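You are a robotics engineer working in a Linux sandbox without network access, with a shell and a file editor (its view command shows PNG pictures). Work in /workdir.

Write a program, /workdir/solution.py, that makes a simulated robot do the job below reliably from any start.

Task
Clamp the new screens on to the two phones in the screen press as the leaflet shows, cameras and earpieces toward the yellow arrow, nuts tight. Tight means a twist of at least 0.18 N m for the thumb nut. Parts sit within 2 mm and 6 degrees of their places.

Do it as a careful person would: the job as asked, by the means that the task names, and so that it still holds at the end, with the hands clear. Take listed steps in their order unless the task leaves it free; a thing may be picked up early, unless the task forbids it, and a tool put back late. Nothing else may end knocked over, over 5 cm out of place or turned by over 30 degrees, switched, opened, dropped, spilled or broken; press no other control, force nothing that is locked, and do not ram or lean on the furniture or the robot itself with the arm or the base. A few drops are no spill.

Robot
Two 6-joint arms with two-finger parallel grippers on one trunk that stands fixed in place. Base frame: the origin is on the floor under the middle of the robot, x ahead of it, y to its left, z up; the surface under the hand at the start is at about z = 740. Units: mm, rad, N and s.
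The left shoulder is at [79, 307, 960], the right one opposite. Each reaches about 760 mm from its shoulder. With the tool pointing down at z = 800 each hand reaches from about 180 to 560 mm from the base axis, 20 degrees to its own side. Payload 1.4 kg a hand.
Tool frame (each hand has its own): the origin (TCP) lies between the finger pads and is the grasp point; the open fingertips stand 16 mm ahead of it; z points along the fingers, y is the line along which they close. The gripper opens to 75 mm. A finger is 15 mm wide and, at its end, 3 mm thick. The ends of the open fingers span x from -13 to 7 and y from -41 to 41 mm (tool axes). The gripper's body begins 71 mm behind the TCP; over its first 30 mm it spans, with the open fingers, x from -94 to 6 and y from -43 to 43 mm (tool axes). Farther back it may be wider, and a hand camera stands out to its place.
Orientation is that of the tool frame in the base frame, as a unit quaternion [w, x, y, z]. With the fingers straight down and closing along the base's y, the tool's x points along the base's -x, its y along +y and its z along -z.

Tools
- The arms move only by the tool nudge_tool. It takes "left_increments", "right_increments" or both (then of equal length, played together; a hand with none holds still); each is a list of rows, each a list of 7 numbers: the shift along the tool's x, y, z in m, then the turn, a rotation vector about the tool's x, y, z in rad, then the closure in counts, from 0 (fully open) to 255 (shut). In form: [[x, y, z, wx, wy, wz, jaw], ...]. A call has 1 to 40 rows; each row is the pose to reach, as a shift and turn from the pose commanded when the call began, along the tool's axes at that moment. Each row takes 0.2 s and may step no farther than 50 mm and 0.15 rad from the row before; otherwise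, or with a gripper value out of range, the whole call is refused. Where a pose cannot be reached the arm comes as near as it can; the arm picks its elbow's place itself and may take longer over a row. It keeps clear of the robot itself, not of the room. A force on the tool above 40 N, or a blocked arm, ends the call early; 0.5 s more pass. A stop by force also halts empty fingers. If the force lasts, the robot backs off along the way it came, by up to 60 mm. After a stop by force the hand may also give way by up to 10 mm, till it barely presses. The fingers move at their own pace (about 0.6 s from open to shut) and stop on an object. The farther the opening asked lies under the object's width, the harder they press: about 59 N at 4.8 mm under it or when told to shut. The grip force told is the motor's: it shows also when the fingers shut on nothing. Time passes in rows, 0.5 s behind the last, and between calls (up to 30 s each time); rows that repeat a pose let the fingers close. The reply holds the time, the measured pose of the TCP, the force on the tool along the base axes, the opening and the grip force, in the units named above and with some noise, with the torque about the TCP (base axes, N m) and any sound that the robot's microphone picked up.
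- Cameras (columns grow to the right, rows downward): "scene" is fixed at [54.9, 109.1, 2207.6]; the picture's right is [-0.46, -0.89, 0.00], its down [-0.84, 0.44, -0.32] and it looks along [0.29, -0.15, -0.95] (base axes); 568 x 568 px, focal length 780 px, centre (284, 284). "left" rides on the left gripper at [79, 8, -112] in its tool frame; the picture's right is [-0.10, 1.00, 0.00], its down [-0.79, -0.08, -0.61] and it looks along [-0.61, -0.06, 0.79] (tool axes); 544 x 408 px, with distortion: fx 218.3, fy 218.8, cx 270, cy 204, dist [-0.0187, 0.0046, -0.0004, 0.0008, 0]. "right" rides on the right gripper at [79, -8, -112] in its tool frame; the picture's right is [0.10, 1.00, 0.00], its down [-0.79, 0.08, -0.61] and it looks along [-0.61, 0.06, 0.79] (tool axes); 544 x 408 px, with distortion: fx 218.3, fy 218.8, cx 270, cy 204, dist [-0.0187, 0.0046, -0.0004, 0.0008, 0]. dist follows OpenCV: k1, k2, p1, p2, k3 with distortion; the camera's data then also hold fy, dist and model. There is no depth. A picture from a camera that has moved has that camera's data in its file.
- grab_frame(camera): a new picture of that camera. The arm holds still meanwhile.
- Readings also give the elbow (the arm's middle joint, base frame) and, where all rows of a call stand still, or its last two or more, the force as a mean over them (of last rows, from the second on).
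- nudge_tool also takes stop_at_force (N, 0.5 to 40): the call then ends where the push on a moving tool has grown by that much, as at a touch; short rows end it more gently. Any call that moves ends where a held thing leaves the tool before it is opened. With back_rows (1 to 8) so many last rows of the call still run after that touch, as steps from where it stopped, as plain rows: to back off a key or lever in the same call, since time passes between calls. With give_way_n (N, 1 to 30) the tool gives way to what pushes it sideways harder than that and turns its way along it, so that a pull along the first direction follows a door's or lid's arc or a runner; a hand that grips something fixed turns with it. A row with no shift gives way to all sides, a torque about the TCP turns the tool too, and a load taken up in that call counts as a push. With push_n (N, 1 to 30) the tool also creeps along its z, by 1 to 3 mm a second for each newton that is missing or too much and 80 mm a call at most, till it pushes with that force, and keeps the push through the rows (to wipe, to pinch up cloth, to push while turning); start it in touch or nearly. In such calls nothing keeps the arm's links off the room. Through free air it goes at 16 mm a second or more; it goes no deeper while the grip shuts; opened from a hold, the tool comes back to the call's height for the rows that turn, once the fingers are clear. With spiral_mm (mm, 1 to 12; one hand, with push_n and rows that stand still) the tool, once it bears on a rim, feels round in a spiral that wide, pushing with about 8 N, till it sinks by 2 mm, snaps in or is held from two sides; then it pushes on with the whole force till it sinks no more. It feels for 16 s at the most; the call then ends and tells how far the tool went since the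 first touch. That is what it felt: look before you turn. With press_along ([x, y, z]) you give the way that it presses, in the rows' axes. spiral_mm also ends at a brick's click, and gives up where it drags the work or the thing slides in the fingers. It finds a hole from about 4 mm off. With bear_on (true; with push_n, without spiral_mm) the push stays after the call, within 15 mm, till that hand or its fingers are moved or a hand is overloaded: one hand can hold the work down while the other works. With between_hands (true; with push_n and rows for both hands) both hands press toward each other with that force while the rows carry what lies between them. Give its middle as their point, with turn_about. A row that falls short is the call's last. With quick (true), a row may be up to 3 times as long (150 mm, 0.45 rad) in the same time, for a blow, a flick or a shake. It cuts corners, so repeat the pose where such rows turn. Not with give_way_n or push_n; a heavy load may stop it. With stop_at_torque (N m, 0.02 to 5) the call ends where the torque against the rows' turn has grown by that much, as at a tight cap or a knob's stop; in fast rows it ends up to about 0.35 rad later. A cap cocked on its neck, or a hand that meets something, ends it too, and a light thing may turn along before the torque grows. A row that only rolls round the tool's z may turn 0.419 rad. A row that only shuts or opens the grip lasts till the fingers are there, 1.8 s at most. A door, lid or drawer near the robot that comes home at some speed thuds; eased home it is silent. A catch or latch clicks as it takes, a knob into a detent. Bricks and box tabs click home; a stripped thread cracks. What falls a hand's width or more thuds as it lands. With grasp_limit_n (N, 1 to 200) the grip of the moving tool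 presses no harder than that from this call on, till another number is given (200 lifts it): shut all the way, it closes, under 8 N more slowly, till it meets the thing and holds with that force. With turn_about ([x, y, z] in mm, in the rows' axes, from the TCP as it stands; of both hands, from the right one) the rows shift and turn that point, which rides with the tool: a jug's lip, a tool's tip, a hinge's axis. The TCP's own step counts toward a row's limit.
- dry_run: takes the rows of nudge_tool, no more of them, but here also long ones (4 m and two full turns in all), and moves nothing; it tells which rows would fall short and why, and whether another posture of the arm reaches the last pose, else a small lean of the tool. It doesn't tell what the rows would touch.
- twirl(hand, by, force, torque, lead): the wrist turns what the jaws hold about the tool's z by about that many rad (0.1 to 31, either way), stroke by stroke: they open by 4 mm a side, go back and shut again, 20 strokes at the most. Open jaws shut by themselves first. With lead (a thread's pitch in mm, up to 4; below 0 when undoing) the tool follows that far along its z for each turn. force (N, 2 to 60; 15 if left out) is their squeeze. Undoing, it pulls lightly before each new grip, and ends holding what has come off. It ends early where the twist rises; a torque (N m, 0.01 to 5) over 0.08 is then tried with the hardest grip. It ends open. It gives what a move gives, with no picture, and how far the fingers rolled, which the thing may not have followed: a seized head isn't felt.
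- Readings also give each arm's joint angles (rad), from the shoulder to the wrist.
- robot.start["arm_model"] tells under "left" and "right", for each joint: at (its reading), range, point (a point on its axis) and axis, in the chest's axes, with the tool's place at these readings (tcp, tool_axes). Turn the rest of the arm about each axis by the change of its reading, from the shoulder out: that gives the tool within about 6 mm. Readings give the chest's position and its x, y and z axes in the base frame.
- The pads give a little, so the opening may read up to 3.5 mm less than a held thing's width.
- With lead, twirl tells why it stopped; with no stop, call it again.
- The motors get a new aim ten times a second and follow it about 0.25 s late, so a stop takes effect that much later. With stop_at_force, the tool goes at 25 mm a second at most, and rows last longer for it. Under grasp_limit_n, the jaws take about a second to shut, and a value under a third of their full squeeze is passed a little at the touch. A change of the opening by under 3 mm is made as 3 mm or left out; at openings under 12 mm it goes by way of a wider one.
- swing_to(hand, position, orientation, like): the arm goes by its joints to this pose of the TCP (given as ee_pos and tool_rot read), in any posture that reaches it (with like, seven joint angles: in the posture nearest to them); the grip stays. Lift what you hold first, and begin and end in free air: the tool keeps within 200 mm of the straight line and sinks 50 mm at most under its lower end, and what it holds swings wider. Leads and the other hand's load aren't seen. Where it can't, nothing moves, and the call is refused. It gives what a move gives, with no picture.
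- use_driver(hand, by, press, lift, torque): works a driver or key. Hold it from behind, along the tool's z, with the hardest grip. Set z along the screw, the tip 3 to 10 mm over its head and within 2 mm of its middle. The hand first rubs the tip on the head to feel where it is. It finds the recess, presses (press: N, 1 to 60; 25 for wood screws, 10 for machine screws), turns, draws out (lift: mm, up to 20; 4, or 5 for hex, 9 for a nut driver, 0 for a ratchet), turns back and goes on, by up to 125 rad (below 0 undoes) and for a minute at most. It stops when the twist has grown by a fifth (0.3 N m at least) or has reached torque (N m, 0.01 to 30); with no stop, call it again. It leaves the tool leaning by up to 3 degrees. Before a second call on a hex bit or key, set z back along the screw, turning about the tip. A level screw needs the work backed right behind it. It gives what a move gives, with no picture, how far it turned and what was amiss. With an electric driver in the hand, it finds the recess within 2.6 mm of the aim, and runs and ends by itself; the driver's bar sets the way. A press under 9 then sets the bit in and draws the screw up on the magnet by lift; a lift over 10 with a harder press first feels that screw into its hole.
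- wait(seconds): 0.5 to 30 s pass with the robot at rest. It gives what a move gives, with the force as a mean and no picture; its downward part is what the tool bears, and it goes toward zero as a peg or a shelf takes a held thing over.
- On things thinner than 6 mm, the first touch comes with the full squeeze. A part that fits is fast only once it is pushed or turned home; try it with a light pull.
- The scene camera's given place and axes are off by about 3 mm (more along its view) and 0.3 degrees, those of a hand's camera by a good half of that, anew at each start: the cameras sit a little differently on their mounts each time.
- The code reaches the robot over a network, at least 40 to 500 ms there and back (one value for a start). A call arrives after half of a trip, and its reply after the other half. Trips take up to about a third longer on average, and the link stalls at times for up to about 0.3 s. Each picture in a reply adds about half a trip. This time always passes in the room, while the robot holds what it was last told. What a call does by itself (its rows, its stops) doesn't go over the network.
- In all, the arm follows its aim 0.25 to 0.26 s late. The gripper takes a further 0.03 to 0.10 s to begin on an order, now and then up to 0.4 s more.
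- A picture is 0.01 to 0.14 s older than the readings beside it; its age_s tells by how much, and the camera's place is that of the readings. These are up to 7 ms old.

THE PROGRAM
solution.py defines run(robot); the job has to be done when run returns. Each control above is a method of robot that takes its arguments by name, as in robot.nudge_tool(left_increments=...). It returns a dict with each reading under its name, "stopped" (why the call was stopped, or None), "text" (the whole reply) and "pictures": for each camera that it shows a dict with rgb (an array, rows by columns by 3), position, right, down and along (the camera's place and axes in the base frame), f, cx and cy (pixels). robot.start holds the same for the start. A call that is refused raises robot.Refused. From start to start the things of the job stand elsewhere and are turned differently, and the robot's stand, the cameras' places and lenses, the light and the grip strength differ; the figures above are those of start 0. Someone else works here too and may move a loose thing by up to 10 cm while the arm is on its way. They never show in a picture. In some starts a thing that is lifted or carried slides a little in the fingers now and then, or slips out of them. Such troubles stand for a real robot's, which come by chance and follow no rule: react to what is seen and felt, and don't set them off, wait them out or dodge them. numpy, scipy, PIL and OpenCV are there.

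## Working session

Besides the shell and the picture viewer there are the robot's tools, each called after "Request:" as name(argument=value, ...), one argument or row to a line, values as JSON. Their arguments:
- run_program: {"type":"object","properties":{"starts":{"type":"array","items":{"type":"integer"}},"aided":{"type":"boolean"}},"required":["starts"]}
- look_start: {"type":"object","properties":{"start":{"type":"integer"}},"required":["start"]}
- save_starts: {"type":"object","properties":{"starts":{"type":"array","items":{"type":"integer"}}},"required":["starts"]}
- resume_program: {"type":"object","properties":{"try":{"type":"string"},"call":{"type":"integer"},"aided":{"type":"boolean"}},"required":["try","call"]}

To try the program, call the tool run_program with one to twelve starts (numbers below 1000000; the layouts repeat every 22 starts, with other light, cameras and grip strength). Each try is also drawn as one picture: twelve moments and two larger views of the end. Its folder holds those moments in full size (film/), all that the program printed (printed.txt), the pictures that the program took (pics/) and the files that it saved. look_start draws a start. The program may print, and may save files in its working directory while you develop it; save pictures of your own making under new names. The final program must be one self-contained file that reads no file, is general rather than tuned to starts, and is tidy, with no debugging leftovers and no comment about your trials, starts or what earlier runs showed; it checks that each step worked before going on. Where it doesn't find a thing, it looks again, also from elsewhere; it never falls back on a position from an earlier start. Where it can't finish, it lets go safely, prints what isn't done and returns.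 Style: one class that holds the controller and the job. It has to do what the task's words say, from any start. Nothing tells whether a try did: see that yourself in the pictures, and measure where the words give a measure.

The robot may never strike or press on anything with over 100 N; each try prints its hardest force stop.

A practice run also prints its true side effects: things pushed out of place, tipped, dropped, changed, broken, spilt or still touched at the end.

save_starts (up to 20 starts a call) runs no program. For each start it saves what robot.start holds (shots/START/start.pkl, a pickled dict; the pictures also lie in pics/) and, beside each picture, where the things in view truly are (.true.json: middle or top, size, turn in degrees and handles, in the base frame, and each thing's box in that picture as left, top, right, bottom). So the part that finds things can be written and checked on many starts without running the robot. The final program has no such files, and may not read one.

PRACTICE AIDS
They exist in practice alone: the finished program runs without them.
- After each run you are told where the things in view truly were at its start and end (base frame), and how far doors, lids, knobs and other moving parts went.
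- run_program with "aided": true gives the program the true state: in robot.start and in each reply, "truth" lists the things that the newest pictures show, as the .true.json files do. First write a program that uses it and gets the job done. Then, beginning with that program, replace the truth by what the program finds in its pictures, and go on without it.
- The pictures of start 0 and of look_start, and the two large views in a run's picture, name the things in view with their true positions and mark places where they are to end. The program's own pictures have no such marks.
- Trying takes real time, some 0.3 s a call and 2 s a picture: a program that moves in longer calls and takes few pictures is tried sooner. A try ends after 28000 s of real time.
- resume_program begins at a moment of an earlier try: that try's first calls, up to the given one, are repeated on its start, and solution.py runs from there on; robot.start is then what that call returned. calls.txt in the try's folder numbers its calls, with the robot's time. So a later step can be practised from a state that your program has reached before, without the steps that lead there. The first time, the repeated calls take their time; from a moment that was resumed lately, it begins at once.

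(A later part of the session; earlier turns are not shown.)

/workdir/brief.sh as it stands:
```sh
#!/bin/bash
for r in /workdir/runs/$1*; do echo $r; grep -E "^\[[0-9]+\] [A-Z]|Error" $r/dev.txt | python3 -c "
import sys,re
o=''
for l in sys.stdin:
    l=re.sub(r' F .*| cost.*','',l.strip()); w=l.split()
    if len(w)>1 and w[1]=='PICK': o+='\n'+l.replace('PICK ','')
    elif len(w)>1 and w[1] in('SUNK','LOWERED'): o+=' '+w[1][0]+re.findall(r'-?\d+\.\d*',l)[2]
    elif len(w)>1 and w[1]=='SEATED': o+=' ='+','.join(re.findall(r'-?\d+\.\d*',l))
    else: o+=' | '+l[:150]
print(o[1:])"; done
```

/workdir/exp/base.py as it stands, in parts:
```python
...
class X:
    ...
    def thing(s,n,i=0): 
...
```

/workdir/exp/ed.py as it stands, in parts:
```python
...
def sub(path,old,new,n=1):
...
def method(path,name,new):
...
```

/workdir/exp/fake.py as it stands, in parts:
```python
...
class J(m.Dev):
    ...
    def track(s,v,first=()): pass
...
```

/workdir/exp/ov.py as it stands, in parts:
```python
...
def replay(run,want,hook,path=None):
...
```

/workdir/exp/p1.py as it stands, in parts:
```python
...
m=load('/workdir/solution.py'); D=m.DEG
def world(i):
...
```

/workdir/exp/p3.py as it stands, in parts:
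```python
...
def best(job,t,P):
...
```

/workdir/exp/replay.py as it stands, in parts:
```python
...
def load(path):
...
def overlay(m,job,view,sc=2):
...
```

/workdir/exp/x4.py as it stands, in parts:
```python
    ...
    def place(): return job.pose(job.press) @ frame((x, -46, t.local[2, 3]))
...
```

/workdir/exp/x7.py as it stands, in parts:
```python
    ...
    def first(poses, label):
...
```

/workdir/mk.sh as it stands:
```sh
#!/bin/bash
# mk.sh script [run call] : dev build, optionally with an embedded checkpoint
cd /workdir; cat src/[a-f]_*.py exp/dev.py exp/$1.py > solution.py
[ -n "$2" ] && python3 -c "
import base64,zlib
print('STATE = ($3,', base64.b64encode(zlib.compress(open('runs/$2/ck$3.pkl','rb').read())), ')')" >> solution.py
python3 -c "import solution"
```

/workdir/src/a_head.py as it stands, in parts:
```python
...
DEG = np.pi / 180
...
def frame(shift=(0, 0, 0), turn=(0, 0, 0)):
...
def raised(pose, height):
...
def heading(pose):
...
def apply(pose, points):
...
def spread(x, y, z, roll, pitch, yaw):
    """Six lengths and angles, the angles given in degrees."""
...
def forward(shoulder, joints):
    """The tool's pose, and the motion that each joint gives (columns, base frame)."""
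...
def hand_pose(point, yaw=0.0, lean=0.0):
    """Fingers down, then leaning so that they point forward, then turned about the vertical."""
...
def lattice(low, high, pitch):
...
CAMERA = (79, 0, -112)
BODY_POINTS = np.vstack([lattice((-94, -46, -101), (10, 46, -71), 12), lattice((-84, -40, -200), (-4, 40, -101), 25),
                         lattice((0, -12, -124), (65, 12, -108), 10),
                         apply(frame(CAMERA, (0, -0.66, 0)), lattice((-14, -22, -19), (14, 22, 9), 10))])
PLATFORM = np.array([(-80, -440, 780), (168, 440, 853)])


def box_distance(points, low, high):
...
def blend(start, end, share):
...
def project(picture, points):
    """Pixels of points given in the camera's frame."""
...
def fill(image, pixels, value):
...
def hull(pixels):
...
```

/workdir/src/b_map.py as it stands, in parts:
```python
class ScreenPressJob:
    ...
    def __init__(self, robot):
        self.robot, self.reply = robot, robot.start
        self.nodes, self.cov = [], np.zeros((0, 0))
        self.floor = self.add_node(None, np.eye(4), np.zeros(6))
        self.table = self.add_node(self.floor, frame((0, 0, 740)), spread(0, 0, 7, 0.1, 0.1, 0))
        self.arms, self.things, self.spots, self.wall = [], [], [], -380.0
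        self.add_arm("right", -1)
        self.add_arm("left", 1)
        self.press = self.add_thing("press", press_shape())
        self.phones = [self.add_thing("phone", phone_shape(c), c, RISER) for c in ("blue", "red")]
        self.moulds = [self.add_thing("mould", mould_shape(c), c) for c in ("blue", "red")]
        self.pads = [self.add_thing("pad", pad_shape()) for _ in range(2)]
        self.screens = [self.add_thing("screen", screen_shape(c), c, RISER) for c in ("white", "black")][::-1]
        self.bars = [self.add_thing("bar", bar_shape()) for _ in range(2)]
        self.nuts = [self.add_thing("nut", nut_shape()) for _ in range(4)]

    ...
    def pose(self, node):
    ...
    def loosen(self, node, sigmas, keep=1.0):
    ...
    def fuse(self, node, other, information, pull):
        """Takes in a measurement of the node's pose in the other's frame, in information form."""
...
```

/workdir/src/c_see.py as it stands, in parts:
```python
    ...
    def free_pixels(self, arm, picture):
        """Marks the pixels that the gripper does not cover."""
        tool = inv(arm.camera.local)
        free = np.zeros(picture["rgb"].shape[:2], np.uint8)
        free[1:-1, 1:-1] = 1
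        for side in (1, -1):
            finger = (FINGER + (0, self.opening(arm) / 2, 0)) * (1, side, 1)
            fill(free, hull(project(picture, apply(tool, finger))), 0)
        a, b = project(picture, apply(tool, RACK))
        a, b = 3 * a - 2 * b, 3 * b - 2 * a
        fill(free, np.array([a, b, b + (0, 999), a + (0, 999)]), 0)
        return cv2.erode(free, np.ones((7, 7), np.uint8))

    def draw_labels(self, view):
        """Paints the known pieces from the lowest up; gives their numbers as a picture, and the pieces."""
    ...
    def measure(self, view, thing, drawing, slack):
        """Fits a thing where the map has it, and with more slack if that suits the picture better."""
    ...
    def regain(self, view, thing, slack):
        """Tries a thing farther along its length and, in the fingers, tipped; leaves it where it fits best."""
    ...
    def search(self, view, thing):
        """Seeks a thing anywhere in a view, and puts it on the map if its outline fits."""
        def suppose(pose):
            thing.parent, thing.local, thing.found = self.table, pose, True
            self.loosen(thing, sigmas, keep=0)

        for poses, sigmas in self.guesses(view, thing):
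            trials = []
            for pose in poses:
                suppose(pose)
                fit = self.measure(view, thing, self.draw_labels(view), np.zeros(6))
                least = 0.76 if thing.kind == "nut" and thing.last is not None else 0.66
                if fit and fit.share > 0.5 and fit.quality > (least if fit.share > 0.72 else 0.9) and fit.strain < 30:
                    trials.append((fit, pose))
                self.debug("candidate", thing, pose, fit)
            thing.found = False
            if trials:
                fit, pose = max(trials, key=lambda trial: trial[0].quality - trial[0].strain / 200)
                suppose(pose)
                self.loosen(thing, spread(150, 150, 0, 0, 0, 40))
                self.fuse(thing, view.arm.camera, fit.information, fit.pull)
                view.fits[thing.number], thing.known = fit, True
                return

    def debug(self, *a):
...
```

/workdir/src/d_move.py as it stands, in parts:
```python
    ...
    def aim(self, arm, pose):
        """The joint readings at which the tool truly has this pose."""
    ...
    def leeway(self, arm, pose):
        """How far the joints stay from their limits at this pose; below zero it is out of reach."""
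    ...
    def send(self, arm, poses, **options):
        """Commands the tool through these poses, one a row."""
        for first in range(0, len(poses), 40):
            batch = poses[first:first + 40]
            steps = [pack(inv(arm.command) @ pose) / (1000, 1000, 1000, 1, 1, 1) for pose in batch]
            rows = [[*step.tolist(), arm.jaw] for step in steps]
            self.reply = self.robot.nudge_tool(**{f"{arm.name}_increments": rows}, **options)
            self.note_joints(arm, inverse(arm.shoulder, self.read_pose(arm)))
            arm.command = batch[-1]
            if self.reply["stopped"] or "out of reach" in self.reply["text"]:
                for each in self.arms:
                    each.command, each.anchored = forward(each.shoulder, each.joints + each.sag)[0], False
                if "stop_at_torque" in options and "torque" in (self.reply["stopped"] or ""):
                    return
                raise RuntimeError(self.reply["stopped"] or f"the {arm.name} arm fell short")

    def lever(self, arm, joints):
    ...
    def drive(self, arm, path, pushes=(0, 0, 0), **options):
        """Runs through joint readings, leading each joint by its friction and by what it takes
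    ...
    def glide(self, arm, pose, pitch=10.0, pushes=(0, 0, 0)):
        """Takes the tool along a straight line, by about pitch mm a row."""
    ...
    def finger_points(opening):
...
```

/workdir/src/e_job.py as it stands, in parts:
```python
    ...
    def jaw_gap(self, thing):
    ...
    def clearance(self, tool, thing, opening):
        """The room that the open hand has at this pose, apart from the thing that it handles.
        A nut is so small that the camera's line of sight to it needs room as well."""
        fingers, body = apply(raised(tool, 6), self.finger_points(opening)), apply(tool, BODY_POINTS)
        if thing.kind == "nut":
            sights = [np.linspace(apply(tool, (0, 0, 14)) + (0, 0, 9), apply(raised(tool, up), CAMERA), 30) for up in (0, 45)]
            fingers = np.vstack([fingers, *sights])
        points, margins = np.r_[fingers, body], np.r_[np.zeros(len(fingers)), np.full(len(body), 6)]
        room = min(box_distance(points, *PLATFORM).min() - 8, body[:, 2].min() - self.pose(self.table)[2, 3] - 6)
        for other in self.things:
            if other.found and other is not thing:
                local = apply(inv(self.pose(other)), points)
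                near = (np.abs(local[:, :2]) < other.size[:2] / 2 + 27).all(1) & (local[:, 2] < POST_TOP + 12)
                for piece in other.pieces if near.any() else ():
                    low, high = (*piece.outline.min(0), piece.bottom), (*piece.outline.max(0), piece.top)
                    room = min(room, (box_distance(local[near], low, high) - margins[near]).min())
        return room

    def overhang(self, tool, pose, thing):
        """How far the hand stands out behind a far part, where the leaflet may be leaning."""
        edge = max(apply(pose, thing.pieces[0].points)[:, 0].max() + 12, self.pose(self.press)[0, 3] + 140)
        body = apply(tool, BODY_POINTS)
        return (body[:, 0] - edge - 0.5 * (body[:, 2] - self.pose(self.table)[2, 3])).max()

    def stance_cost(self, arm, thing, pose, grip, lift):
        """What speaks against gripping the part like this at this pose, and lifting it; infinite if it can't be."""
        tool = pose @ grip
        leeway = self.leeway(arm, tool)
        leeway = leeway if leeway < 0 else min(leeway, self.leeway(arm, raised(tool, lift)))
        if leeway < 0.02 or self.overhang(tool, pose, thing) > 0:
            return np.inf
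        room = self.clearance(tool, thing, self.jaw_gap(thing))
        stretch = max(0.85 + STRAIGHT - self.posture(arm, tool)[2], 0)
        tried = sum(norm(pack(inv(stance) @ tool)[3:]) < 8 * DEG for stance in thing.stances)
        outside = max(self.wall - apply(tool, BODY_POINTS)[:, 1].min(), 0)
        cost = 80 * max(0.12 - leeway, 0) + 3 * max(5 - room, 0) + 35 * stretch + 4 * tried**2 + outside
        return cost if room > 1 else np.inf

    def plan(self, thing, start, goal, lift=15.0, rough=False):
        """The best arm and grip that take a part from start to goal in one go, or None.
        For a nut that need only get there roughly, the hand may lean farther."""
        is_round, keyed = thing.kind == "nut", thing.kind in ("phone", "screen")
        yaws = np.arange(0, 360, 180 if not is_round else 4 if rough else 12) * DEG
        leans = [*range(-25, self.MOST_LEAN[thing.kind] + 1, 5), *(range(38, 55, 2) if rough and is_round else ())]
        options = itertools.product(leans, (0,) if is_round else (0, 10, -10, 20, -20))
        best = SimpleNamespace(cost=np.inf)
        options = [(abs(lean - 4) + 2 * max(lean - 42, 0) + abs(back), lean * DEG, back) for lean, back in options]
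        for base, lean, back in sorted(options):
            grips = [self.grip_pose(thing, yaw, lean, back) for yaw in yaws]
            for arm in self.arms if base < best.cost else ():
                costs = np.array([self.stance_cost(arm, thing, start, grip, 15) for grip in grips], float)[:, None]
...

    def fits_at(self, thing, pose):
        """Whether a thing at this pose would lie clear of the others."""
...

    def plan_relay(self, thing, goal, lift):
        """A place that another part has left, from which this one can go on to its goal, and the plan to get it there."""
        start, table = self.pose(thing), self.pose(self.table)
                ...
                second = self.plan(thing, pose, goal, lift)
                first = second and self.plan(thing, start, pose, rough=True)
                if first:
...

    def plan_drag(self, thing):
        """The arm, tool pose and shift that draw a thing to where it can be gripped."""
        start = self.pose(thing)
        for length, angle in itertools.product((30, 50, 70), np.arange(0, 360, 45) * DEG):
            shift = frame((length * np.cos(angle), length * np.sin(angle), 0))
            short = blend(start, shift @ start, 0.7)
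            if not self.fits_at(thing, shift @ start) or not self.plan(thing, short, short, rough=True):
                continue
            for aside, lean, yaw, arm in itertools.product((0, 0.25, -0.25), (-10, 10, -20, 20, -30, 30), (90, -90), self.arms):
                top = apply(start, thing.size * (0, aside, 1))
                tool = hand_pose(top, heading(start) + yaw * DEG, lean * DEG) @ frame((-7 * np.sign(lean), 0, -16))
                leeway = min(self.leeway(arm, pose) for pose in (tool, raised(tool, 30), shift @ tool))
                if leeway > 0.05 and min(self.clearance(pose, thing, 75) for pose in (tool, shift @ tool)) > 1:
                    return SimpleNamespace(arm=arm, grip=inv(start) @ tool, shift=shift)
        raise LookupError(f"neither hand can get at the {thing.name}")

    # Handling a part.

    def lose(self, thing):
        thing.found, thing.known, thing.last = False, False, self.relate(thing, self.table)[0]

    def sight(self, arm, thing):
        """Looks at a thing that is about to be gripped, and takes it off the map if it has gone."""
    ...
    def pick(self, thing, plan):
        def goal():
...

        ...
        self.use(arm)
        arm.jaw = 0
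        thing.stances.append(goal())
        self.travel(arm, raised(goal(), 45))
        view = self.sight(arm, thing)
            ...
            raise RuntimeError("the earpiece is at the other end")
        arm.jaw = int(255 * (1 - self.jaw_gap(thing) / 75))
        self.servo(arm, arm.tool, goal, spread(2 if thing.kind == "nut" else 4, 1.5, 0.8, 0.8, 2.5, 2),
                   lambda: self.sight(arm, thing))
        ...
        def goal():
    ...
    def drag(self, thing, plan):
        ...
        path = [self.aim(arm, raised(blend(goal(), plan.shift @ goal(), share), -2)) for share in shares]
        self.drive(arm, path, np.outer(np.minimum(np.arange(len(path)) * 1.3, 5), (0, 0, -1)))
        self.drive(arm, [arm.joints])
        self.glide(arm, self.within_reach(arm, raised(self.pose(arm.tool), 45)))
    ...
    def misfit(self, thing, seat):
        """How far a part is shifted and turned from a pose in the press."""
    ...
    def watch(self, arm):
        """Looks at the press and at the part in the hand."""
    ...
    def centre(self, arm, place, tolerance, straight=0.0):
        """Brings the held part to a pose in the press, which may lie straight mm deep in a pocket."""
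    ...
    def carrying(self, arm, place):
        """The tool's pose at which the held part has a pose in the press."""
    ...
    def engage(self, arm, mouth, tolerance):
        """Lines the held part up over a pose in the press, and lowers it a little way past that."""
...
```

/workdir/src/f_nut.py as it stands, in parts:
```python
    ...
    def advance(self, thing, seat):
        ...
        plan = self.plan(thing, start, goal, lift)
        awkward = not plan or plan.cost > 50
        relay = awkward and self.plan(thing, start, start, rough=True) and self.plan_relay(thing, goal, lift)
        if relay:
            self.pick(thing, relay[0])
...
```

```bash
cd /workdir; cat exp/t2.py; cat > exp/r11.py <<'E'
import glob,re,json,numpy as np,collections
T=collections.defaultdict(list);F=collections.defaultdict(list)
for f in sorted(glob.glob('/workdir/runs/02[067]_*/dev.txt')):
    s=int(f.split('start')[1].split('/')[0]); tr=json.load(open(f'/workdir/shots/{s%22}/pics/000_scene.true.json'))['things']; best={}
    for l in open(f):
        if 'PICK' in l: break
        k=re.match(r'\[(\d+)\]\s+cand (.*?) \[(.*)\] ([\d.]+) ([\d.]+) (\d+)',l)
        if not k: continue
        p=np.array(k[3].split(),float); n=k[2]; sh,q,st=float(k[4]),float(k[5]),int(k[6])
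        if sh<=.5 or st>=30: continue
        d=[(np.linalg.norm(p[:2]-u['centre'][:2]),i) for i,u in enumerate(tr) if u['name'].split()[-1]==n.split()[-1] and n.split()[0] in u['name']]
        if min(d)[0]<25: key=(n,k[1],min(d)[1]); best[key]=max(best.get(key,0),q)
        elif q>.5: F[n].append((q,s))
    for (n,_,_),q in best.items(): T[n].append(q)
for n in T: print(n,len(T[n]),'true',sorted(T[n])[:9],'false',sorted(set(F[n]))[::-1][:6])
E
python3 exp/r11.py
```

```text
"""offline survey test: all pictures of a log before the first grip"""
import sys,json,time; sys.path.insert(0,'/workdir/exp')
from replay import *
m=load('/workdir/solution.py'); D=m.DEG
def one(r,verbose=False,draw=()):
    start,L=logof(r); lay=int(r.split('start')[1])%22
    class R:
        log=[]
        def grab_frame(s,camera): return s.cur
    rb=R(); rb.start=start; rb.log=[]; job=m.Dev(rb); job.lines=[]; out=''; ims=[]; t0=time.time()
    for n,k,c in L:
        rb.log.append(0)
        if isinstance(c,str) or n=='dry_run': continue
        if 'grasp_limit_n' in k: break
        if n=='grab_frame':
            arm=[a for a in job.arms if a.name==k['camera']]
            if not arm: continue
            rb.cur=decode(c); v=job.take_view(arm[0])
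            if job.opening(arm[0])>74: job.fit_fingers(v)
            job.track(v); out+=f"{len(v.fits)}{'M'*sum(f.moved for f in v.fits.values())} "; job.seek(v,job.things)
            if len(rb.log) in draw: ims.append(overlay(m,job,v,2)[:570,130:950])
        else:
            job.reply=c
            for a in job.arms:
                if a.name+'_increments' in k or k.get('hand')==a.name: job.note_joints(a,m.inverse(a.shoulder,job.read_pose(a)))
    tr=json.load(open(f'/workdir/shots/{lay}/pics/000_scene.true.json'))['things']; A=[];B=[];N=[]
    for t in job.things:
        us=[u for u in tr if u['name'].split()[-1]==t.kind and t.name.split()[0] in u['name']]
        if t.found:
            p=job.pose(t)[:2,3]; u=min(us,key=lambda u:np.linalg.norm(u['centre'][:2]-p)); A.append(p);B.append(u['centre'][:2]);N.append(t.name)
    A=np.array(A)@[1,1j];B=np.array(B)@[1,1j]; ok=abs(A-B)<60; a,b=A-A[ok].mean(),B-B[ok].mean(); rot=np.angle((b*a.conj())[ok].sum()); res=abs(a*np.exp(1j*rot)-b)
    print(r,out,'| abs',np.round((A-B)[ok].mean()),f'{rot/D:.1f}deg z {job.pose(job.table)[2,3]-tr[0]["foot_top_z"][0]:.0f}','res',np.round(np.median(res),1),[(n,round(x)) for n,x in zip(N,res) if x>3],'missing',[t.name for t in job.things if not t.found],f'{time.time()-t0:.0f}s')
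    if verbose: print('\n'.join(job.lines))
    if ims:
        ims+=[ims[0]*0]*(len(ims)%2); cv2.imwrite('/workdir/v/a.png',np.vstack([np.hstack(ims[i:i+2]) for i in range(0,len(ims),2)])[...,::-1])
if __name__=='__main__':
    draw=[int(a[1:]) for a in sys.argv if a[0]=='@']
    for a in sys.argv[1:]:
        if a[0] not in '-@':
            for f in sorted(glob.glob(f'/workdir/runs/{a}'+('*' if 'start' not in a else ''))): one(f.split('/')[-1],'-v' in sys.argv,draw)
press 18 true [0.94, 0.95, 0.95, 0.98, 0.98, 0.98, 0.98, 0.98, 0.98] false [(0.98, 38), (0.97, 42), (0.97, 38), (0.96, 42)]
red phone 25 true [0.71, 0.84, 0.86, 0.9, 0.91, 0.91, 0.91, 0.92, 0.92] false []
blue mould 26 true [0.7, 0.71, 0.78, 0.79, 0.8, 0.82, 0.83, 0.84, 0.86] false [(0.95, 36), (0.94, 43), (0.94, 36), (0.9, 43), (0.87, 28), (0.79, 34)]
red mould 22 true [0.82, 0.83, 0.88, 0.9, 0.9, 0.9, 0.92, 0.92, 0.92] false [(0.99, 23), (0.98, 23), (0.96, 34), (0.93, 43), (0.93, 30), (0.93, 27)]
pad 49 true [0.53, 0.53, 0.9, 0.93, 0.94, 0.95, 0.97, 0.98, 0.98] false [(1.0, 36), (1.0, 28), (0.98, 28), (0.95, 43), (0.84, 43), (0.74, 28)]
white screen 24 true [0.95, 0.95, 0.95, 0.96, 0.96, 0.96, 0.97, 0.97, 0.97] false [(0.98, 30), (0.89, 30)]
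bar 43 true [0.64, 0.94, 0.94, 0.96, 0.96, 0.98, 0.99, 0.99, 1.0] false [(1.0, 43), (1.0, 42), (1.0, 38), (1.0, 36), (1.0, 34), (1.0, 30)]
nut 94 true [0.34, 0.37, 0.39, 0.41, 0.42, 0.45, 0.47, 0.5, 0.83] false [(0.97, 30), (0.95, 30)]
blue phone 21 true [0.81, 0.85, 0.87, 0.88, 0.9, 0.92, 0.92, 0.93, 0.94] false []
black screen 18 true [0.69, 0.69, 0.71, 0.76, 0.77, 0.8, 0.8, 0.82, 0.82] false [(0.94, 29), (0.93, 29), (0.78, 17), (0.77, 43), (0.75, 34), (0.68, 17)]
```

```bash
cd /workdir/exp && python3 - <<'E'
from ed import *
sub('a','''PLATFORM = np.array([(-80, -440, 780), (168, 440, 853)])
''','''SIGHT_LINE = np.linspace((0, 0, 14), CAMERA, 30)

# The platform that the arms stand on.
PLATFORM = np.array([(-80, -440, 780), (168, 440, 853)])
PLATFORM_POINTS = lattice(PLATFORM[0], PLATFORM[1] + 3, 20)
''')
sub('c','"""Marks the pixels that the gripper does not cover."""','"""Marks the pixels that neither the gripper nor the platform covers."""')
sub('c','''        return cv2.erode(free, np.ones((7, 7), np.uint8))
''','''        platform = apply(inv(self.pose(arm.camera)), PLATFORM_POINTS)
        platform = platform[platform[:, 2] > 15]
        if len(platform) > 2:
            fill(free, hull(project(picture, platform)), 0)
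        return cv2.erode(free, np.ones((7, 7), np.uint8))
''')
sub('c','''least = 0.76 if thing.kind == "nut" and thing.last is not None else 0.66''','''least = {"bar": 0.85, "nut": 0.76}.get(thing.kind, 0.66)''')
sub('e','''        room = min(box_distance(points, *PLATFORM).min() - 8, body[:, 2].min() - self.pose(self.table)[2, 3] - 6)
''','''        room = body[:, 2].min() - self.pose(self.table)[2, 3] - 3
''')
sub('e','''    def overhang(self''','''    def platform_room(self, arm, tool, opening, *more_points):
        """The room that the hand has as it comes down past the platform, both truly and by the readings."""
        def room(pose):
            return box_distance(np.maximum(apply(pose, points), (-np.inf, -np.inf, PLATFORM[0, 2])), *PLATFORM).min() - 5

        points = np.vstack([self.finger_points(opening), BODY_POINTS, *more_points])
        true = room(tool)
        return true if true > 25 else min(true, room(forward(arm.shoulder, self.aim(arm, tool))[0]))

    def overhang(self''')
sub('e','''        room = self.clearance(tool, thing, self.jaw_gap(thing))
''','''        gap = self.jaw_gap(thing)
        room = min(self.clearance(tool, thing, gap), self.platform_room(arm, tool, gap, SIGHT_LINE))
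''')
sub('e','''        return cost if room > 1 else np.inf''','''        return cost if room > 1 and tried < 4 else np.inf''')
sub('e','range(38, 55, 2)','range(38, 57)')
sub('e','''        arm.jaw = 0
        thing.stances.append(goal())
''','''        narrow = int(255 * (1 - self.jaw_gap(thing) / 75))
        arm.jaw = 0 if self.platform_room(arm, goal(), 75) > 3 else narrow
        thing.stances.append(goal())
''')
sub('e','''        arm.jaw = int(255 * (1 - self.jaw_gap(thing) / 75))
''','''        arm.jaw = narrow
''')
E
grep -n "stances" ../src/*.py
```

```text
../src/b_map.py:65:                           size=np.r_[2 * pieces[0].outline.max(0), pieces[0].top], stances=[], done=False, tight=False)
../src/e_job.py:118:        tried = sum(norm(pack(inv(stance) @ tool)[3:]) < 8 * DEG for stance in thing.stances)
../src/e_job.py:208:        thing.stances.append(goal())
```

```bash
cd /workdir/exp && python3 - <<'E'
from ed import *
sub('e','''room > 1 and tried < 4 else''','''room > 1 else''')
sub('e','''*PLATFORM).min() - 5
''','''*PLATFORM).min() - self.berth
''')
sub('b','''self.arms, self.things, self.spots, self.wall = [], [], [], -380.0''','''self.arms, self.things, self.spots = [], [], []
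        self.wall, self.berth = -380.0, 5.0''')
sub('d','''                    return
                raise RuntimeError(self.reply["stopped"] or''','''                    return
                self.berth += 2 * ("robot's body" in self.reply["text"])
                raise RuntimeError(self.reply["stopped"] or''')
sub('e','def plan_relay(self, thing, goal, lift):','def plan_relay(self, thing, goal, lift, limit):')
sub('e','''"""A place that another part has left, from which this one can go on to its goal, and the plan to get it there."""''','''"""The plan that takes a part to a vacated place from which its goal costs less than limit, and that place."""''')
sub('e','first = second and self.plan(','first = second and second.cost < limit and self.plan(')
sub('f','''        awkward = not plan or plan.cost > 50
        relay = awkward and self.plan(thing, start, start, rough=True) and self.plan_relay(thing, goal, lift)
''','''        cost = plan.cost if plan else np.inf
        relay = cost > 50 and self.plan(thing, start, start, rough=True) and self.plan_relay(thing, goal, lift, cost - 12)
''')
method('e','plan_drag','''    def plan_drag(self, thing):
        """The arm, tool pose and shift that draw a thing to where it can be gripped."""
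        start = self.pose(thing)
        for angle, length in itertools.product(np.array([0, 30, -30, 180, 90, -90]) * DEG, (50, 70, 30)):
            shift = frame((length * np.cos(angle), length * np.sin(angle), 0))
            short = blend(start, shift @ start, 0.8)
            if not self.fits_at(thing, shift @ start) or not self.plan(thing, short, short, rough=True):
                continue
            best = SimpleNamespace(merit=-np.inf)
            for along, lean, yaw, arm in itertools.product((0, 0.2, -0.2), range(-25, 31, 5), (90, -90), self.arms):
                top = apply(start, thing.size * (along, 0, 1))
                tool = hand_pose(top, heading(start) + yaw * DEG, lean * DEG) @ frame((-7 * np.sign(lean), 0, -16))
                way = [raised(tool, 30), *[blend(tool, shift @ tool, share) for share in np.linspace(0, 1, 7)]]
                if min(self.leeway(arm, pose) for pose in way) > 0.05:
                    room = min(self.platform_room(arm, tool, 75), *[self.clearance(pose, thing, 75) - 2 for pose in way])
                    merit = min(room, 8) - 20 * abs(along) - abs(lean) / 10
                    if room > 1 and merit > best.merit:
                        best = SimpleNamespace(merit=merit, arm=arm, grip=inv(start) @ tool, shift=shift)
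            if best.merit > -np.inf:
                return best
        raise LookupError(f"neither hand can get at the {thing.name}")
''')
sub('e','''        self.drive(arm, path, np.outer(np.minimum(np.arange(len(path)) * 1.3, 5), (0, 0, -1)))
''','''        down = np.outer(np.minimum(np.arange(len(path)) * 1.3, 5), (0, 0, -1))
        self.drive(arm, path, down + np.outer(shares, plan.shift[:3, 3] / norm(plan.shift[:3, 3])))
''')
E
cd ..; ./mk.sh x5; cd exp; cat > r12.py <<'E'
from p1 import *
for i in (1,2,6,7,12,13,16,11):
  out=[]
  for dx,dz in ((0,0),(-4,-12),(-4,10)):
    job=world(i); z=14; job.table.local[:3,3]+=(dx,0,dz)
    for pair in (job.moulds, job.phones, job.screens, job.pads, sorted(job.bars,key=lambda t:t.local[0,3])[1:]):
        for t,y in zip(pair,(46,-46)): t.parent=job.press; t.local=m.frame((0,y,z))
        z+=t.size[2]
    t=[t for t in job.bars if t.parent is job.table][0]; p=job.plan(t,job.pose(t),job.pose(t),rough=True)
    try: d=job.plan_drag(t); T=job.pose(t)@d.grip; s=f'{d.arm.name[0]} lean {np.arcsin(T[0,2])/D:.0f} along {d.grip[0,3]:.0f} {d.shift[:2,3]}'
    except LookupError: s='NONE'
    out.append(f'{p and round(p.cost)} {s}')
  print(i,' | '.join(out),flush=True)
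E
python3 r12.py; python3 r9.py | grep :
```

```text
1 None r lean 0 along 0 [50.  0.] | None r lean -10 along 37 [50.  0.] | None r lean 0 along 37 [50.  0.]
2 None r lean -10 along 0 [50.  0.] | None l lean -10 along 0 [50.  0.] | None r lean 0 along 0 [50.  0.]
6 None r lean -10 along 0 [50.  0.] | None l lean -15 along 0 [50.  0.] | None r lean 0 along 0 [50.  0.]
7 53 r lean -5 along -0 [50.  0.] | None l lean -10 along -0 [50.  0.] | None r lean 0 along -0 [50.  0.]
12 None r lean 0 along -0 [50.  0.] | None l lean -10 along 37 [50.  0.] | None l lean 0 along -0 [50.  0.]
13 15 r lean 0 along 0 [50.  0.] | 38 r lean -5 along 0 [50.  0.] | 38 r lean 0 along 0 [50.  0.]
16 8 r lean -5 along 0 [50.  0.] | 36 r lean -10 along 0 [50.  0.] | 36 r lean 0 along 0 [50.  0.]
11 1 r lean -5 along -0 [50.  0.] | 21 r lean -10 along -0 [50.  0.] | 21 r lean 0 along 0 [50.  0.]
8 [681. -38.]: -18 ('r', 55)
14 [ 650. -113.]: -24 ('r', 47) [674. -56.]: -12 ('r', 55)
17 [684.   7.]: -18 ('l', 54)
21 [665. -40.]: -18 ('l', 55)
```

```bash
cd /workdir; ./brief.sh 027_start29 | head -4 | cut -c1-500; awk '/PICK blue mould/{n++} n==1' runs/027_start29/dev.txt | sed -n '14,60p' | cut -c1-175
```

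```text
/workdir/runs/027_start29
[14] red mould right lean 5 S-5. L27.7 L0.2 =-0.,0.5,0.2,-0.,-0.1,-0.1
[37] blue mould left lean 15 S0.7 S0.6 S0.7 S0.6 S0.7 S0.6 S0.6 S0.6 | [112] HITCH the blue mould does not go in S0.5 S0.1 S0.9 S0.1 S0.9 S-0.1 S-0.1 S0. | [200] HITCH the blue mould does not go in S-0.5 S-0.1 S-0.1 S0.1 S0.4 S0. S-0.1 S-0.1 | [262] HITCH the blue mould does not go in | [262] TROUBLE the blue mould does not go in | [262] DOWN [511. 240.   0.]
[269] blue mould left lean 15 S-1.2 L32.8 L1. =1.2,-0.5,0.,0.,0.2,0.
[48]       see blumou:0.93/0 pad:0.94/10M blascr:0.97/5 nut:0.99/4 nut:0.92/1 nut:0.92/3M [  5.5   0.   18.  178.3   0.2 -22.6]
[49]       drive l 10 want [-23  20 -31  -2 -10 -38] miss [ 0  3  3 -3 -5  2] sag [ 1  0  0 -4  0 -1]
[50]       see pre:0.80/3 blumou:0.96/0 pad:0.92/3M blascr:0.99/3 nut:0.98/2M nut:0.95/1 [  5.5   0.   18.  178.3   0.2 -22.6]
[50]    servo blue mould [ 4.7  1.4 -1.8 -0.1 -0.5  0.9] 5.9
[51]       drive l 10 want [ 7 -1 -4 -7 -1 23] miss [-2  4  0  0  1  1] sag [ 1 -1 -1 -3  2 -2]
[52]       see pre:0.78/1 blumou:0.95/0 pad:1.00/0 blascr:0.97/0 nut:1.00/0 nut:0.92/0 [  5.6   0.   18.1 178.3   0.2 -22.6]
[52]    servo blue mould [ 1.4  0.4 -2.2 -0.2 -0.2 -0.2] 1.7
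[53]       drive l 10 want [ 3 -4 -1  0 -1 -1] miss [ 0  3  5 -4 -3  1] sag [ 1 -2 -1 -2  2 -2]
[54]       see blumou:0.98/0 redmou:0.79/4M pad:1.00/1M blascr:0.94/2 nut:0.99/1M whiscr:1.00/3 nut:0.93/3M [  5.5   0.   18.1 178.3   0.2 -22.5]
[54]    servo blue mould [-2.3 -1.6 -2.8  0.1 -0.1  0.5] 2.9
[55]       drive l 10 want [-6 -7  2  5  1  3] miss [ 1  8 -7  7  0 -5] sag [ 1 -3 -2 -1  2 -3]
[56]       see pre:0.88/1 blumou:0.96/0 pad:0.99/0 blascr:0.94/1 nut:0.99/0 whiscr:0.91/0 nut:0.93/0 [  5.5   0.   18.1 178.3   0.2 -22.4]
[56]    servo blue mould [ 1.  -0.1 -2.3 -0.2 -0.3 -0. ] 1.3
[57]       drive l 10 want [ 1 -6  2 -2  1  1] miss [ 1  2  6 -3  1  3] sag [ 1 -6  0 -3  2 -1]
[58]       see pre:0.81/1 blumou:0.96/0 pad:0.97/0 blascr:0.92/0 nut:1.00/0 whiscr:0.97/0 nut:0.91/0 [  5.5   0.   18.1 178.3   0.2 -22.3]
[58]    servo blue mould [ 0.9 -1.1 -2.5 -0.4 -0.2 -0.2] 1.5
[59]       drive l 10 want [ 1 -4 -3  0 -2 -4] miss [-1  3 -2  3 -2  0] sag [ 0 -7 -2 -2  2 -2]
[60]       see pre:0.87/1 blumou:0.95/0 pad:0.98/0 blascr:0.94/0 nut:0.99/0 whiscr:1.00/0 nut:0.83/0 [  5.5   0.   18.1 178.3   0.2 -22.3]
[60]    servo blue mould [ 1.3  0.5 -0.8 -0.1 -0.2 -0.1] 1.6
[61]       drive l 10 want [ 2 -3  3 -4  2  0] miss [ 0  1 -2  2  0 -2] sag [ 1 -8 -2 -3  3 -2]
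[62]       see pre:0.87/0 blumou:0.95/0 redmou:0.83/2 pad:1.00/0 blascr:0.95/0 nut:1.00/0 whiscr:1.00/0 [  5.6  -0.   18.2 178.3   0.2 -22.4]
[62]    servo blue mould [-0.3 -0.1 -0.4 -0.1 -0.2  0.1] 0.4
[63]       drive l 7 want [ -1   1  29 -34   0   2] miss [  1   0 -19  18   0  -2] sag [ 1 -8 -1 -4  3 -1]
[64]       see pre:0.85/1 blumou:0.97/0 redmou:0.74/0 pad:1.00/0 blascr:0.97/0 nut:0.99/0 whiscr:1.00/0 [  5.5  -0.   18.2 178.4   0.2 -22.1]
[64] SUNK blue mould [-0.3  0.3  0.7 -0.   0.1  0.2] F [array([ 2.4, -0.3,  1.3]), array([ 4.4, -5.2,  4.2])]
[65]       drive l 10 want [ 1 -3 -7 12 -2  3] miss [-1  3  0  1  5 -2] sag [ 1 -8 -1 -4  3 -1]
[66]       see pre:0.87/1 blumou:0.96/0 pad:1.00/0 blascr:0.91/0 nut:0.99/0 whiscr:1.00/0 nut:0.92/0 [  5.5  -0.   18.2 178.4   0.2 -22.1]
[66]    servo blue mould [ 0.5 -0.4 -2.  -0.3  0.1 -0.1] 0.7
[67]       drive l 6 want [  1   6  13 -21  -4   0] miss [ 1 -6 -5 11  1  1] sag [ 1 -9 -1 -4  1 -1]
[68]       see pre:0.85/0 blumou:0.98/0 redmou:0.70/1 pad:1.00/0 blascr:0.94/0 nut:0.99/0 whiscr:1.00/0 [  5.5  -0.   18.2 178.4   0.2 -22. ]
[68] SUNK blue mould [-0.1 -0.3  0.6 -0.2  0.1 -0. ] F [array([ 2.3, -1.6,  0.4]), array([-0.7,  1.5,  2.8])]
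[69]       drive l 10 want [ 1 -3 -8 10 -4  0] miss [ 0  2 -8  2  0  1] sag [ 1 -9 -1 -4  1 -1]
[70]       see pre:0.86/1 blumou:0.95/0 redmou:0.76/3 pad:1.00/0 blascr:0.94/0 nut:0.99/0 whiscr:0.97/0 [  5.6  -0.   18.2 178.4   0.2 -22. ]
[70]    servo blue mould [-2.  -0.   1.1  0.3  0.1  0. ] 2.5
[71]       drive l 10 want [-4  0  5  1  3 -3] miss [ 2 -1 10 -5  1  2] sag [  1 -10   2  -5   1  -1]
[72]       see pre:0.88/1 blumou:0.95/0 redmou:0.77/1 pad:1.00/0 blascr:0.99/0 nut:0.99/0 whiscr:1.00/0 [  5.6  -0.   18.3 178.4   0.2 -22. ]
[72]    servo blue mould [ 1.1 -1.3 -2.1 -0.2 -0.3 -0.1] 1.8
[73]       drive l 10 want [-1  0 -7  2  1 -2] miss [ 3  0 -2 -3 -6  5] sag [ 1 -9 -1 -3  1 -2]
[74]       see pre:0.87/0 blumou:0.95/0 redmou:0.78/1 pad:1.00/0 blascr:0.94/0 nut:0.99/0 whiscr:1.00/0 [  5.6  -0.   18.3 178.4   0.2 -21.9]
[74]    servo blue mould [-0.8  0.2  0.9  0.3  0.  -0.2] 1.0
[75]       drive l 10 want [-2  2  0  3  5 -5] miss [-1 -4 -8  6  0 -2] sag [  0 -10  -1  -2   3  -4]
[76]       see pre:0.89/0 blumou:0.95/0 redmou:0.75/1 pad:1.00/0 blascr:0.97/0 nut:1.00/0 whiscr:1.00/0 [  5.6  -0.   18.3 178.4   0.2 -22. ]
[76]    servo blue mould [-0.9  1.6  4.1  0.2  0.2  0.1] 2.2
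[77]       drive l 10 want [ 1  2 12 -8  0  3] miss [ 0 -2 -6  6 -2  0] sag [ 0 -8  2 -5  3 -3]
[78]       see pre:0.87/0 blumou:0.95/0 redmou:0.72/0 pad:1.00/0 blascr:0.99/0 nut:0.99/0 whiscr:1.00/0 [  5.6  -0.   18.3 178.4   0.2 -22. ]
[78]    servo blue mould [ 0.   0.4  2.   0.1 -0.   0. ] 0.7
[79]       drive l 9 want [  0   9  23 -31   1   0] miss [ 0 -7 -3  5 -1 -1] sag [ 0 -8  4 -7  4 -3]
```

```bash
cd /workdir/exp; grep -E "SUNK blue mould" ../runs/027_start29/dev.txt | cut -c1-60 | awk '{$2="";$3="";$4="";print}' | sed 's/\] F.*/]/' | tr '\n' ' '; python3 - <<'E'
from ov import *
ims=[]
replay('027_start29',{78},lambda m,s,v,k: ims.append(overlay(m,s,v,4)))
cv2.imwrite('/workdir/v/a.png',ims[0][0:1100,400:1900,::-1])
E
```

```text
[64]    [-0.3 0.3 0.7 -0. 0.1 0.2] [68]    [-0.1 -0.3 0.6 -0.2 0.1 -0. ] [80]    [0.3 0.7 0.7 0.1 0.2 0. ] [84]    [ 0.2 -0.8 0.6 -0.3 0.1 0.2] [90]    [-0.1 0.9 0.7 0.1 0.1 0. ] [98]    [-0.6 0.1 0.6 -0.2 0.1 0.1] [104]    [0.6 0.6 0.6 0.2 0.1 0.1] [112]    [-1. 1.3 0.6 0.2 0.2 0.1] [120]    [-0.1 0.4 0.5 0.1 0.1 -0.2] [128]    [-2.1 1.2 0.1 -0.1 -0.2 0. ] [136]    [ 2.1 0.7 0.9 0.3 0.4 -0.1] [140]    [-1.1 1.6 0.1 0. -0.2 0.1] [150]    [-0.7 1.1 0.9 0.2 0.4 0.2] [166]    [-0.8 1.6 -0.1 0.2 -0.2 -0. ] [192]    [ 0. 0.5 -0.1 0.2 -0.1 0. ] [200]    [-1. 1.6 0. 0.3 -0. -0.1] [216]    [ 0.8 0.8 -0.5 0.1 0.1 0.1] [222]    [-2. 1.3 -0.1 0.1 -0. 0. ] [228]    [-0.7 0. -0.1 0. -0. 0.1] [232]    [-1. 1.4 0.1 0.3 0. 0.1] [240]    [-0.4 0.2 0.4 0.1 0.3 0. ] [244]    [-0. -0.2 0. 0.2 0. -0.2] [256]    [-0.7 0.4 -0.1 -0. 0. -0. ] [262]    [-1. 0.3 -0.1 0. 0.1 -0.2] [299]    [-0.2 -0.1 -1.2 -0. 0.1 -0.2] 
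```

View /workdir/v/a.png

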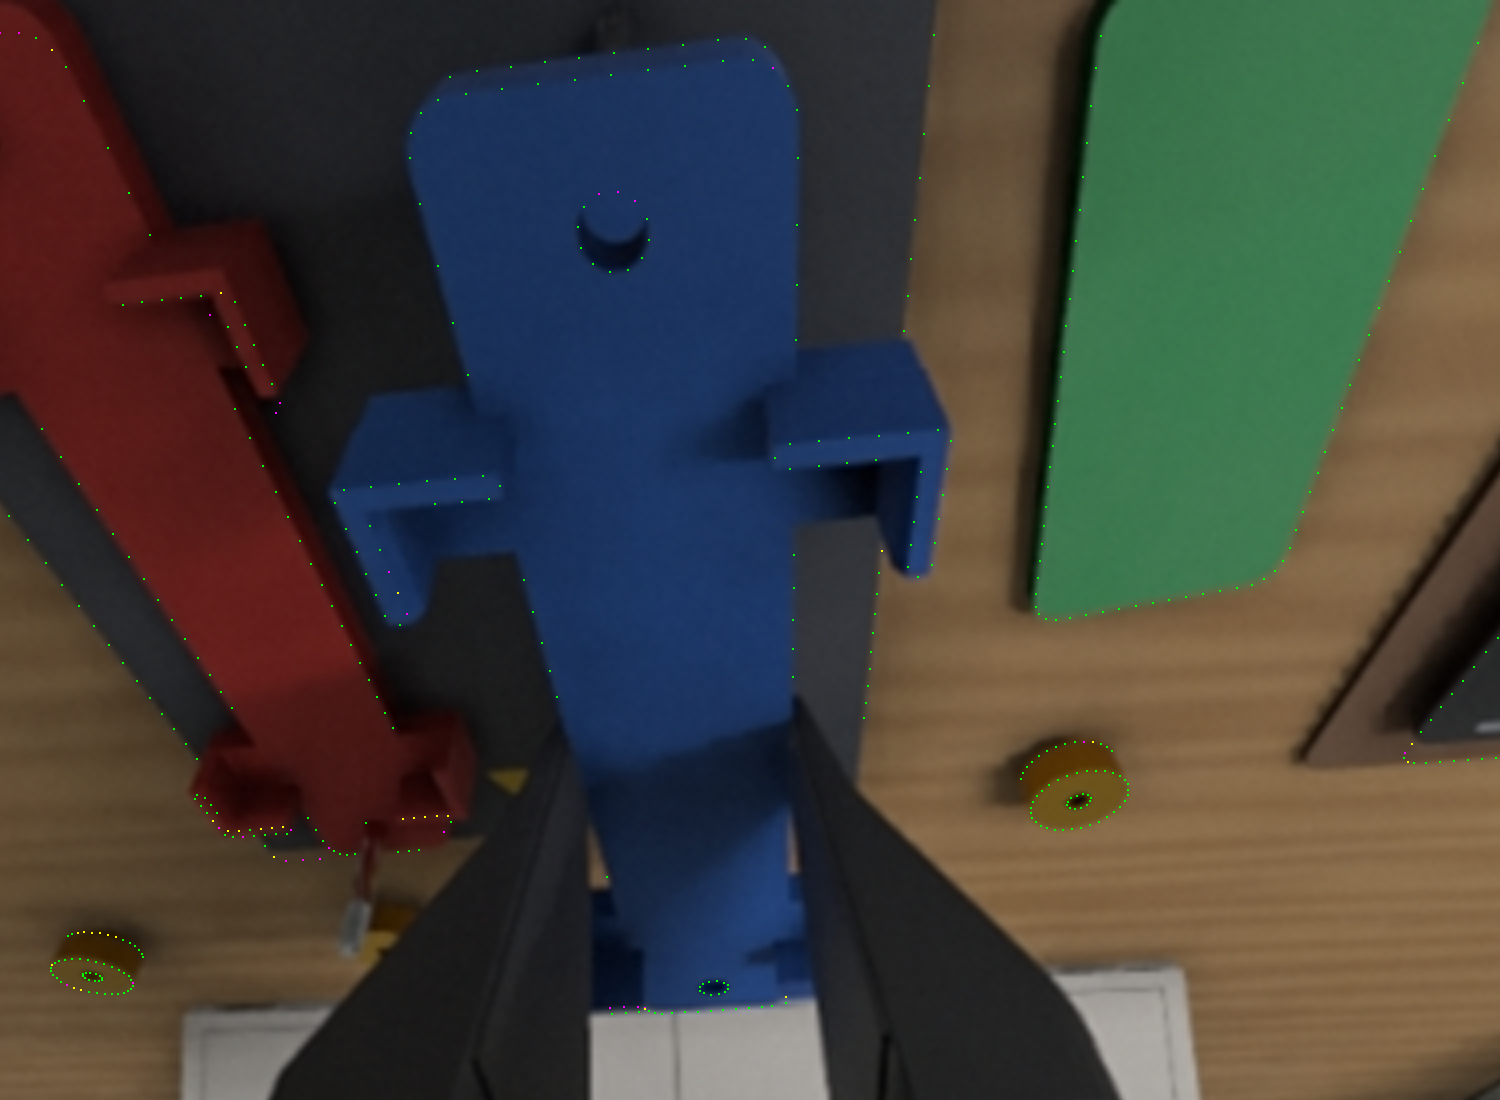

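```bash
cd /workdir/exp && python3 - <<'E'
from ed import *
method('c','track','''    def track(self, view, first=()):
        """Refits the known things that are in view. If one seems to have moved, the arm's readings are doubted first."""
        cov, poses, errors = self.cov.copy(), [node.local for node in self.nodes], [arm.errors for arm in self.arms]
        self.refit(view, first)
        if any(fit.moved and self.nodes[number] is not view.arm.held for number, fit in view.fits.items()):
            self.cov, view.fits = cov, {}
            for node, local in zip(self.nodes, poses):
                node.local = local
            for arm, error in zip(self.arms, errors):
                arm.errors = error
            self.loosen(view.arm.tool, 3 * self.ARM_ERROR)
            self.refit(view, first)

    def refit(self, view, first):
        """Fits the given things and the nearest others, and takes the fits into the map."""
        arm, drawing = view.arm, self.draw_labels(view)
        eye = self.pose(arm.tool)[:3, 3]
        others = sorted((thing for thing in self.things if thing.found and thing not in first),
                        key=lambda thing: norm(self.pose(thing)[:3, 3] - eye) - thing.size[:2].sum())
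        for thing in [*first, *others]:
            if len(view.fits) >= len(first) + 5:
                break
            slack = spread(3, 0.6, 2, 2, 5, 1.5) if thing is arm.held else spread(4, 4, 0.3, 0.2, 0.2, 3)
            fit = self.measure(view, thing, drawing, slack)
            least = 0.45 if thing.name == "black screen" and thing.parent is not self.table else 0.55
            if fit is not None and fit.quality < 0.62 and thing in first and thing is not self.press and not thing.done:
                fit = self.regain(view, thing, slack) or fit
            if fit is None or fit.quality < least or fit.strain > 45 or (fit.moved and fit.share < 0.4):
                continue
            view.fits[thing.number] = fit
            if fit.moved and thing.done and thing not in first:
                continue
            self.loosen(thing, slack if fit.moved and not thing.done else slack / 40)
            self.fuse(thing, arm.camera, fit.information, fit.pull)
            if fit.moved or norm(fit.step[:3]) > 1:
                drawing = self.draw_labels(view)
''')
method('e','engage','''    def engage(self, arm, mouth, tolerance):
        """Lines the held part up over its posts and lowers it a little; if it sits on their tips, tries round about."""
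        thing = arm.held
        for x, y in ((0, 0), (0, 0), (1.5, 0), (-1.5, 0), (0, 1.3), (0, -1.3), (2.8, 0), (-2.8, 0)):
            place = frame((x, y, 0)) @ mouth
            self.centre(arm, raised(place, 4), tolerance)
            self.glide(arm, self.carrying(arm, raised(place, -4)), 1.3)
            self.watch(arm)
            self.debug("sunk", thing, mouth)
            miss = self.misfit(thing, place)
            if miss[2] + abs(miss[4]) * thing.size[0] / 2 < -0.8 and np.abs(miss[:2]).max() < 2.2:
                return
        raise RuntimeError(f"the {thing.name} does not go in")
''')
E
cd ..; ./mk.sh x5; for r in 027_start30 027_start28; do ./brief.sh $r | grep -E "HITCH|TROUBLE" | grep -v "held thing" | cut -c1-260; done; sed -n '/^\[39[0-9]\] PICK/,/^\[428\] HITCH/p' runs/027_start30/dev.txt | grep -E "servo|PICK|SUNK" | cut -c1-100 | head -40
```

```text
[123] blue phone left lean 35 | [141] HITCH the blue phone has caught on the mould L3.5 =0.4,0.2,0.,-0.,0.2,0.1
[390] nut right lean 46 | [428] TROUBLE the right hand did not settle
[390] PICK nut right lean 46 cost 72 [-8.7  0.6 21.1] at [673.3 -65.1 735. ]
[394]    servo tool [-2.7  1.8 -2.6  0.7  0.3  0.6] 3.2
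[396]    servo tool [-4.5  4.1 -3.  -0.2 -0.4  0.8] 3.8
[398]    servo tool [-3.9  4.5 -3.5 -0.7 -0.3  0.6] 4.3
[400]    servo tool [-3.8  3.9 -3.5 -0.4 -0.2  0.2] 4.3
[402]    servo tool [-3.8  3.7 -3.5 -0.4 -0.2  0.2] 4.4
[404]    servo tool [-3.4  3.3 -3.4 -0.2  0.1  0.1] 4.2
[406]    servo tool [-3.7  3.2 -4.1 -0.3 -0.2  0.1] 5.2
[408]    servo tool [-4.2  2.6 -3.8 -0.2 -0.4  0.1] 4.7
[410]    servo tool [-4.   2.8 -3.7 -0.4 -0.3  0.1] 4.6
[412]    servo tool [-3.9  2.6 -3.3 -0.3 -0.2 -0. ] 4.2
[414]    servo tool [-4.3  2.5 -3.2 -0.4 -0.3  0.1] 4.0
[416]    servo tool [-4.3  2.6 -3.2 -0.6 -0.3  0.2] 4.0
[418]    servo tool [-4.4  0.8 -2.8 -0.1 -0.2  0.4] 3.5
[420]    servo tool [-4.8  1.  -3.3 -0.3 -0.4  0.3] 4.1
[422]    servo tool [-5.   0.1 -2.8 -0.2 -0.3  0.3] 3.5
[424]    servo tool [-5.3 -0.9 -2.9  0.3 -0.5  0.1] 3.7
[426]    servo tool [-5.1 -0.2 -3.1 -0.1 -0.3  0.1] 3.9
[428]    servo tool [-5.5 -0.2 -3.1 -0.1 -0.4  0.1] 3.9
[429] PICK nut right lean 48 cost 73 [-8.9  2.5 20.9] at [673.3 -65.8 735.3]
[433]    servo tool [ 1.2 -6.5  4.2  0.8 -0.3 -0.5] 5.3
[435]    servo tool [ 0.  -4.3  5.7  0.6 -0.2 -0.4] 7.2
[437]    servo tool [ 0.5 -4.8  5.3  0.6 -0.4 -0.3] 6.6
[439]    servo tool [ 4.3 -5.9  0.1  0.9  0.4 -0.2] 3.9
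[441]    servo tool [ 1.1 -1.   4.2  0.2 -0.  -0.3] 5.3
[443]    servo tool [ 2.6 -0.3  2.2  0.1  0.2  0.1] 2.8
[445]    servo tool [ 3.9 -1.7  1.3  0.4  0.4 -0.4] 1.9
[447]    servo tool [ 1.9 -0.6  0.7 -0.1  0.1  0.1] 0.9
[454]    servo nut [-1.   0.  -2.3  0.5  0.2  0.2] 1.1
[456]    servo nut [-1.1 -0.4 -2.4 -0.1  0.4  0.3] 1.2
[458]    servo nut [-1.4 -0.3 -2.4 -0.1  0.6  0.1] 1.2
[460]    servo nut [-2.6 -0.7 -2.5 -0.1  0.8 -0. ] 1.2
[462]    servo nut [-1.9 -1.  -2.4 -0.1  0.5 -0. ] 1.2
[464]    servo nut [-0.9 -0.1 -2.2  0.   0.2 -0.2] 1.1
[466]    servo nut [-2.6 -0.3 -2.3 -0.   0.7  0. ] 1.1
[468]    servo nut [-1.1 -0.2 -2.1 -0.   0.4  0.1] 1.0
[470] PICK nut right lean 5 cost 1 [-0.9  0.  21.5] at [ 480.4 -304.9  737.2]
[474]    servo tool [-6.8 -0.3 -1.   0.2 -1.2  0. ] 3.4
[476]    servo tool [-2.3 -0.3  1.2  0.1 -0.4 -0.1] 1.5
[478]    servo tool [-3.7  0.2 -1.  -0.1 -0.6 -0.1] 1.8
```

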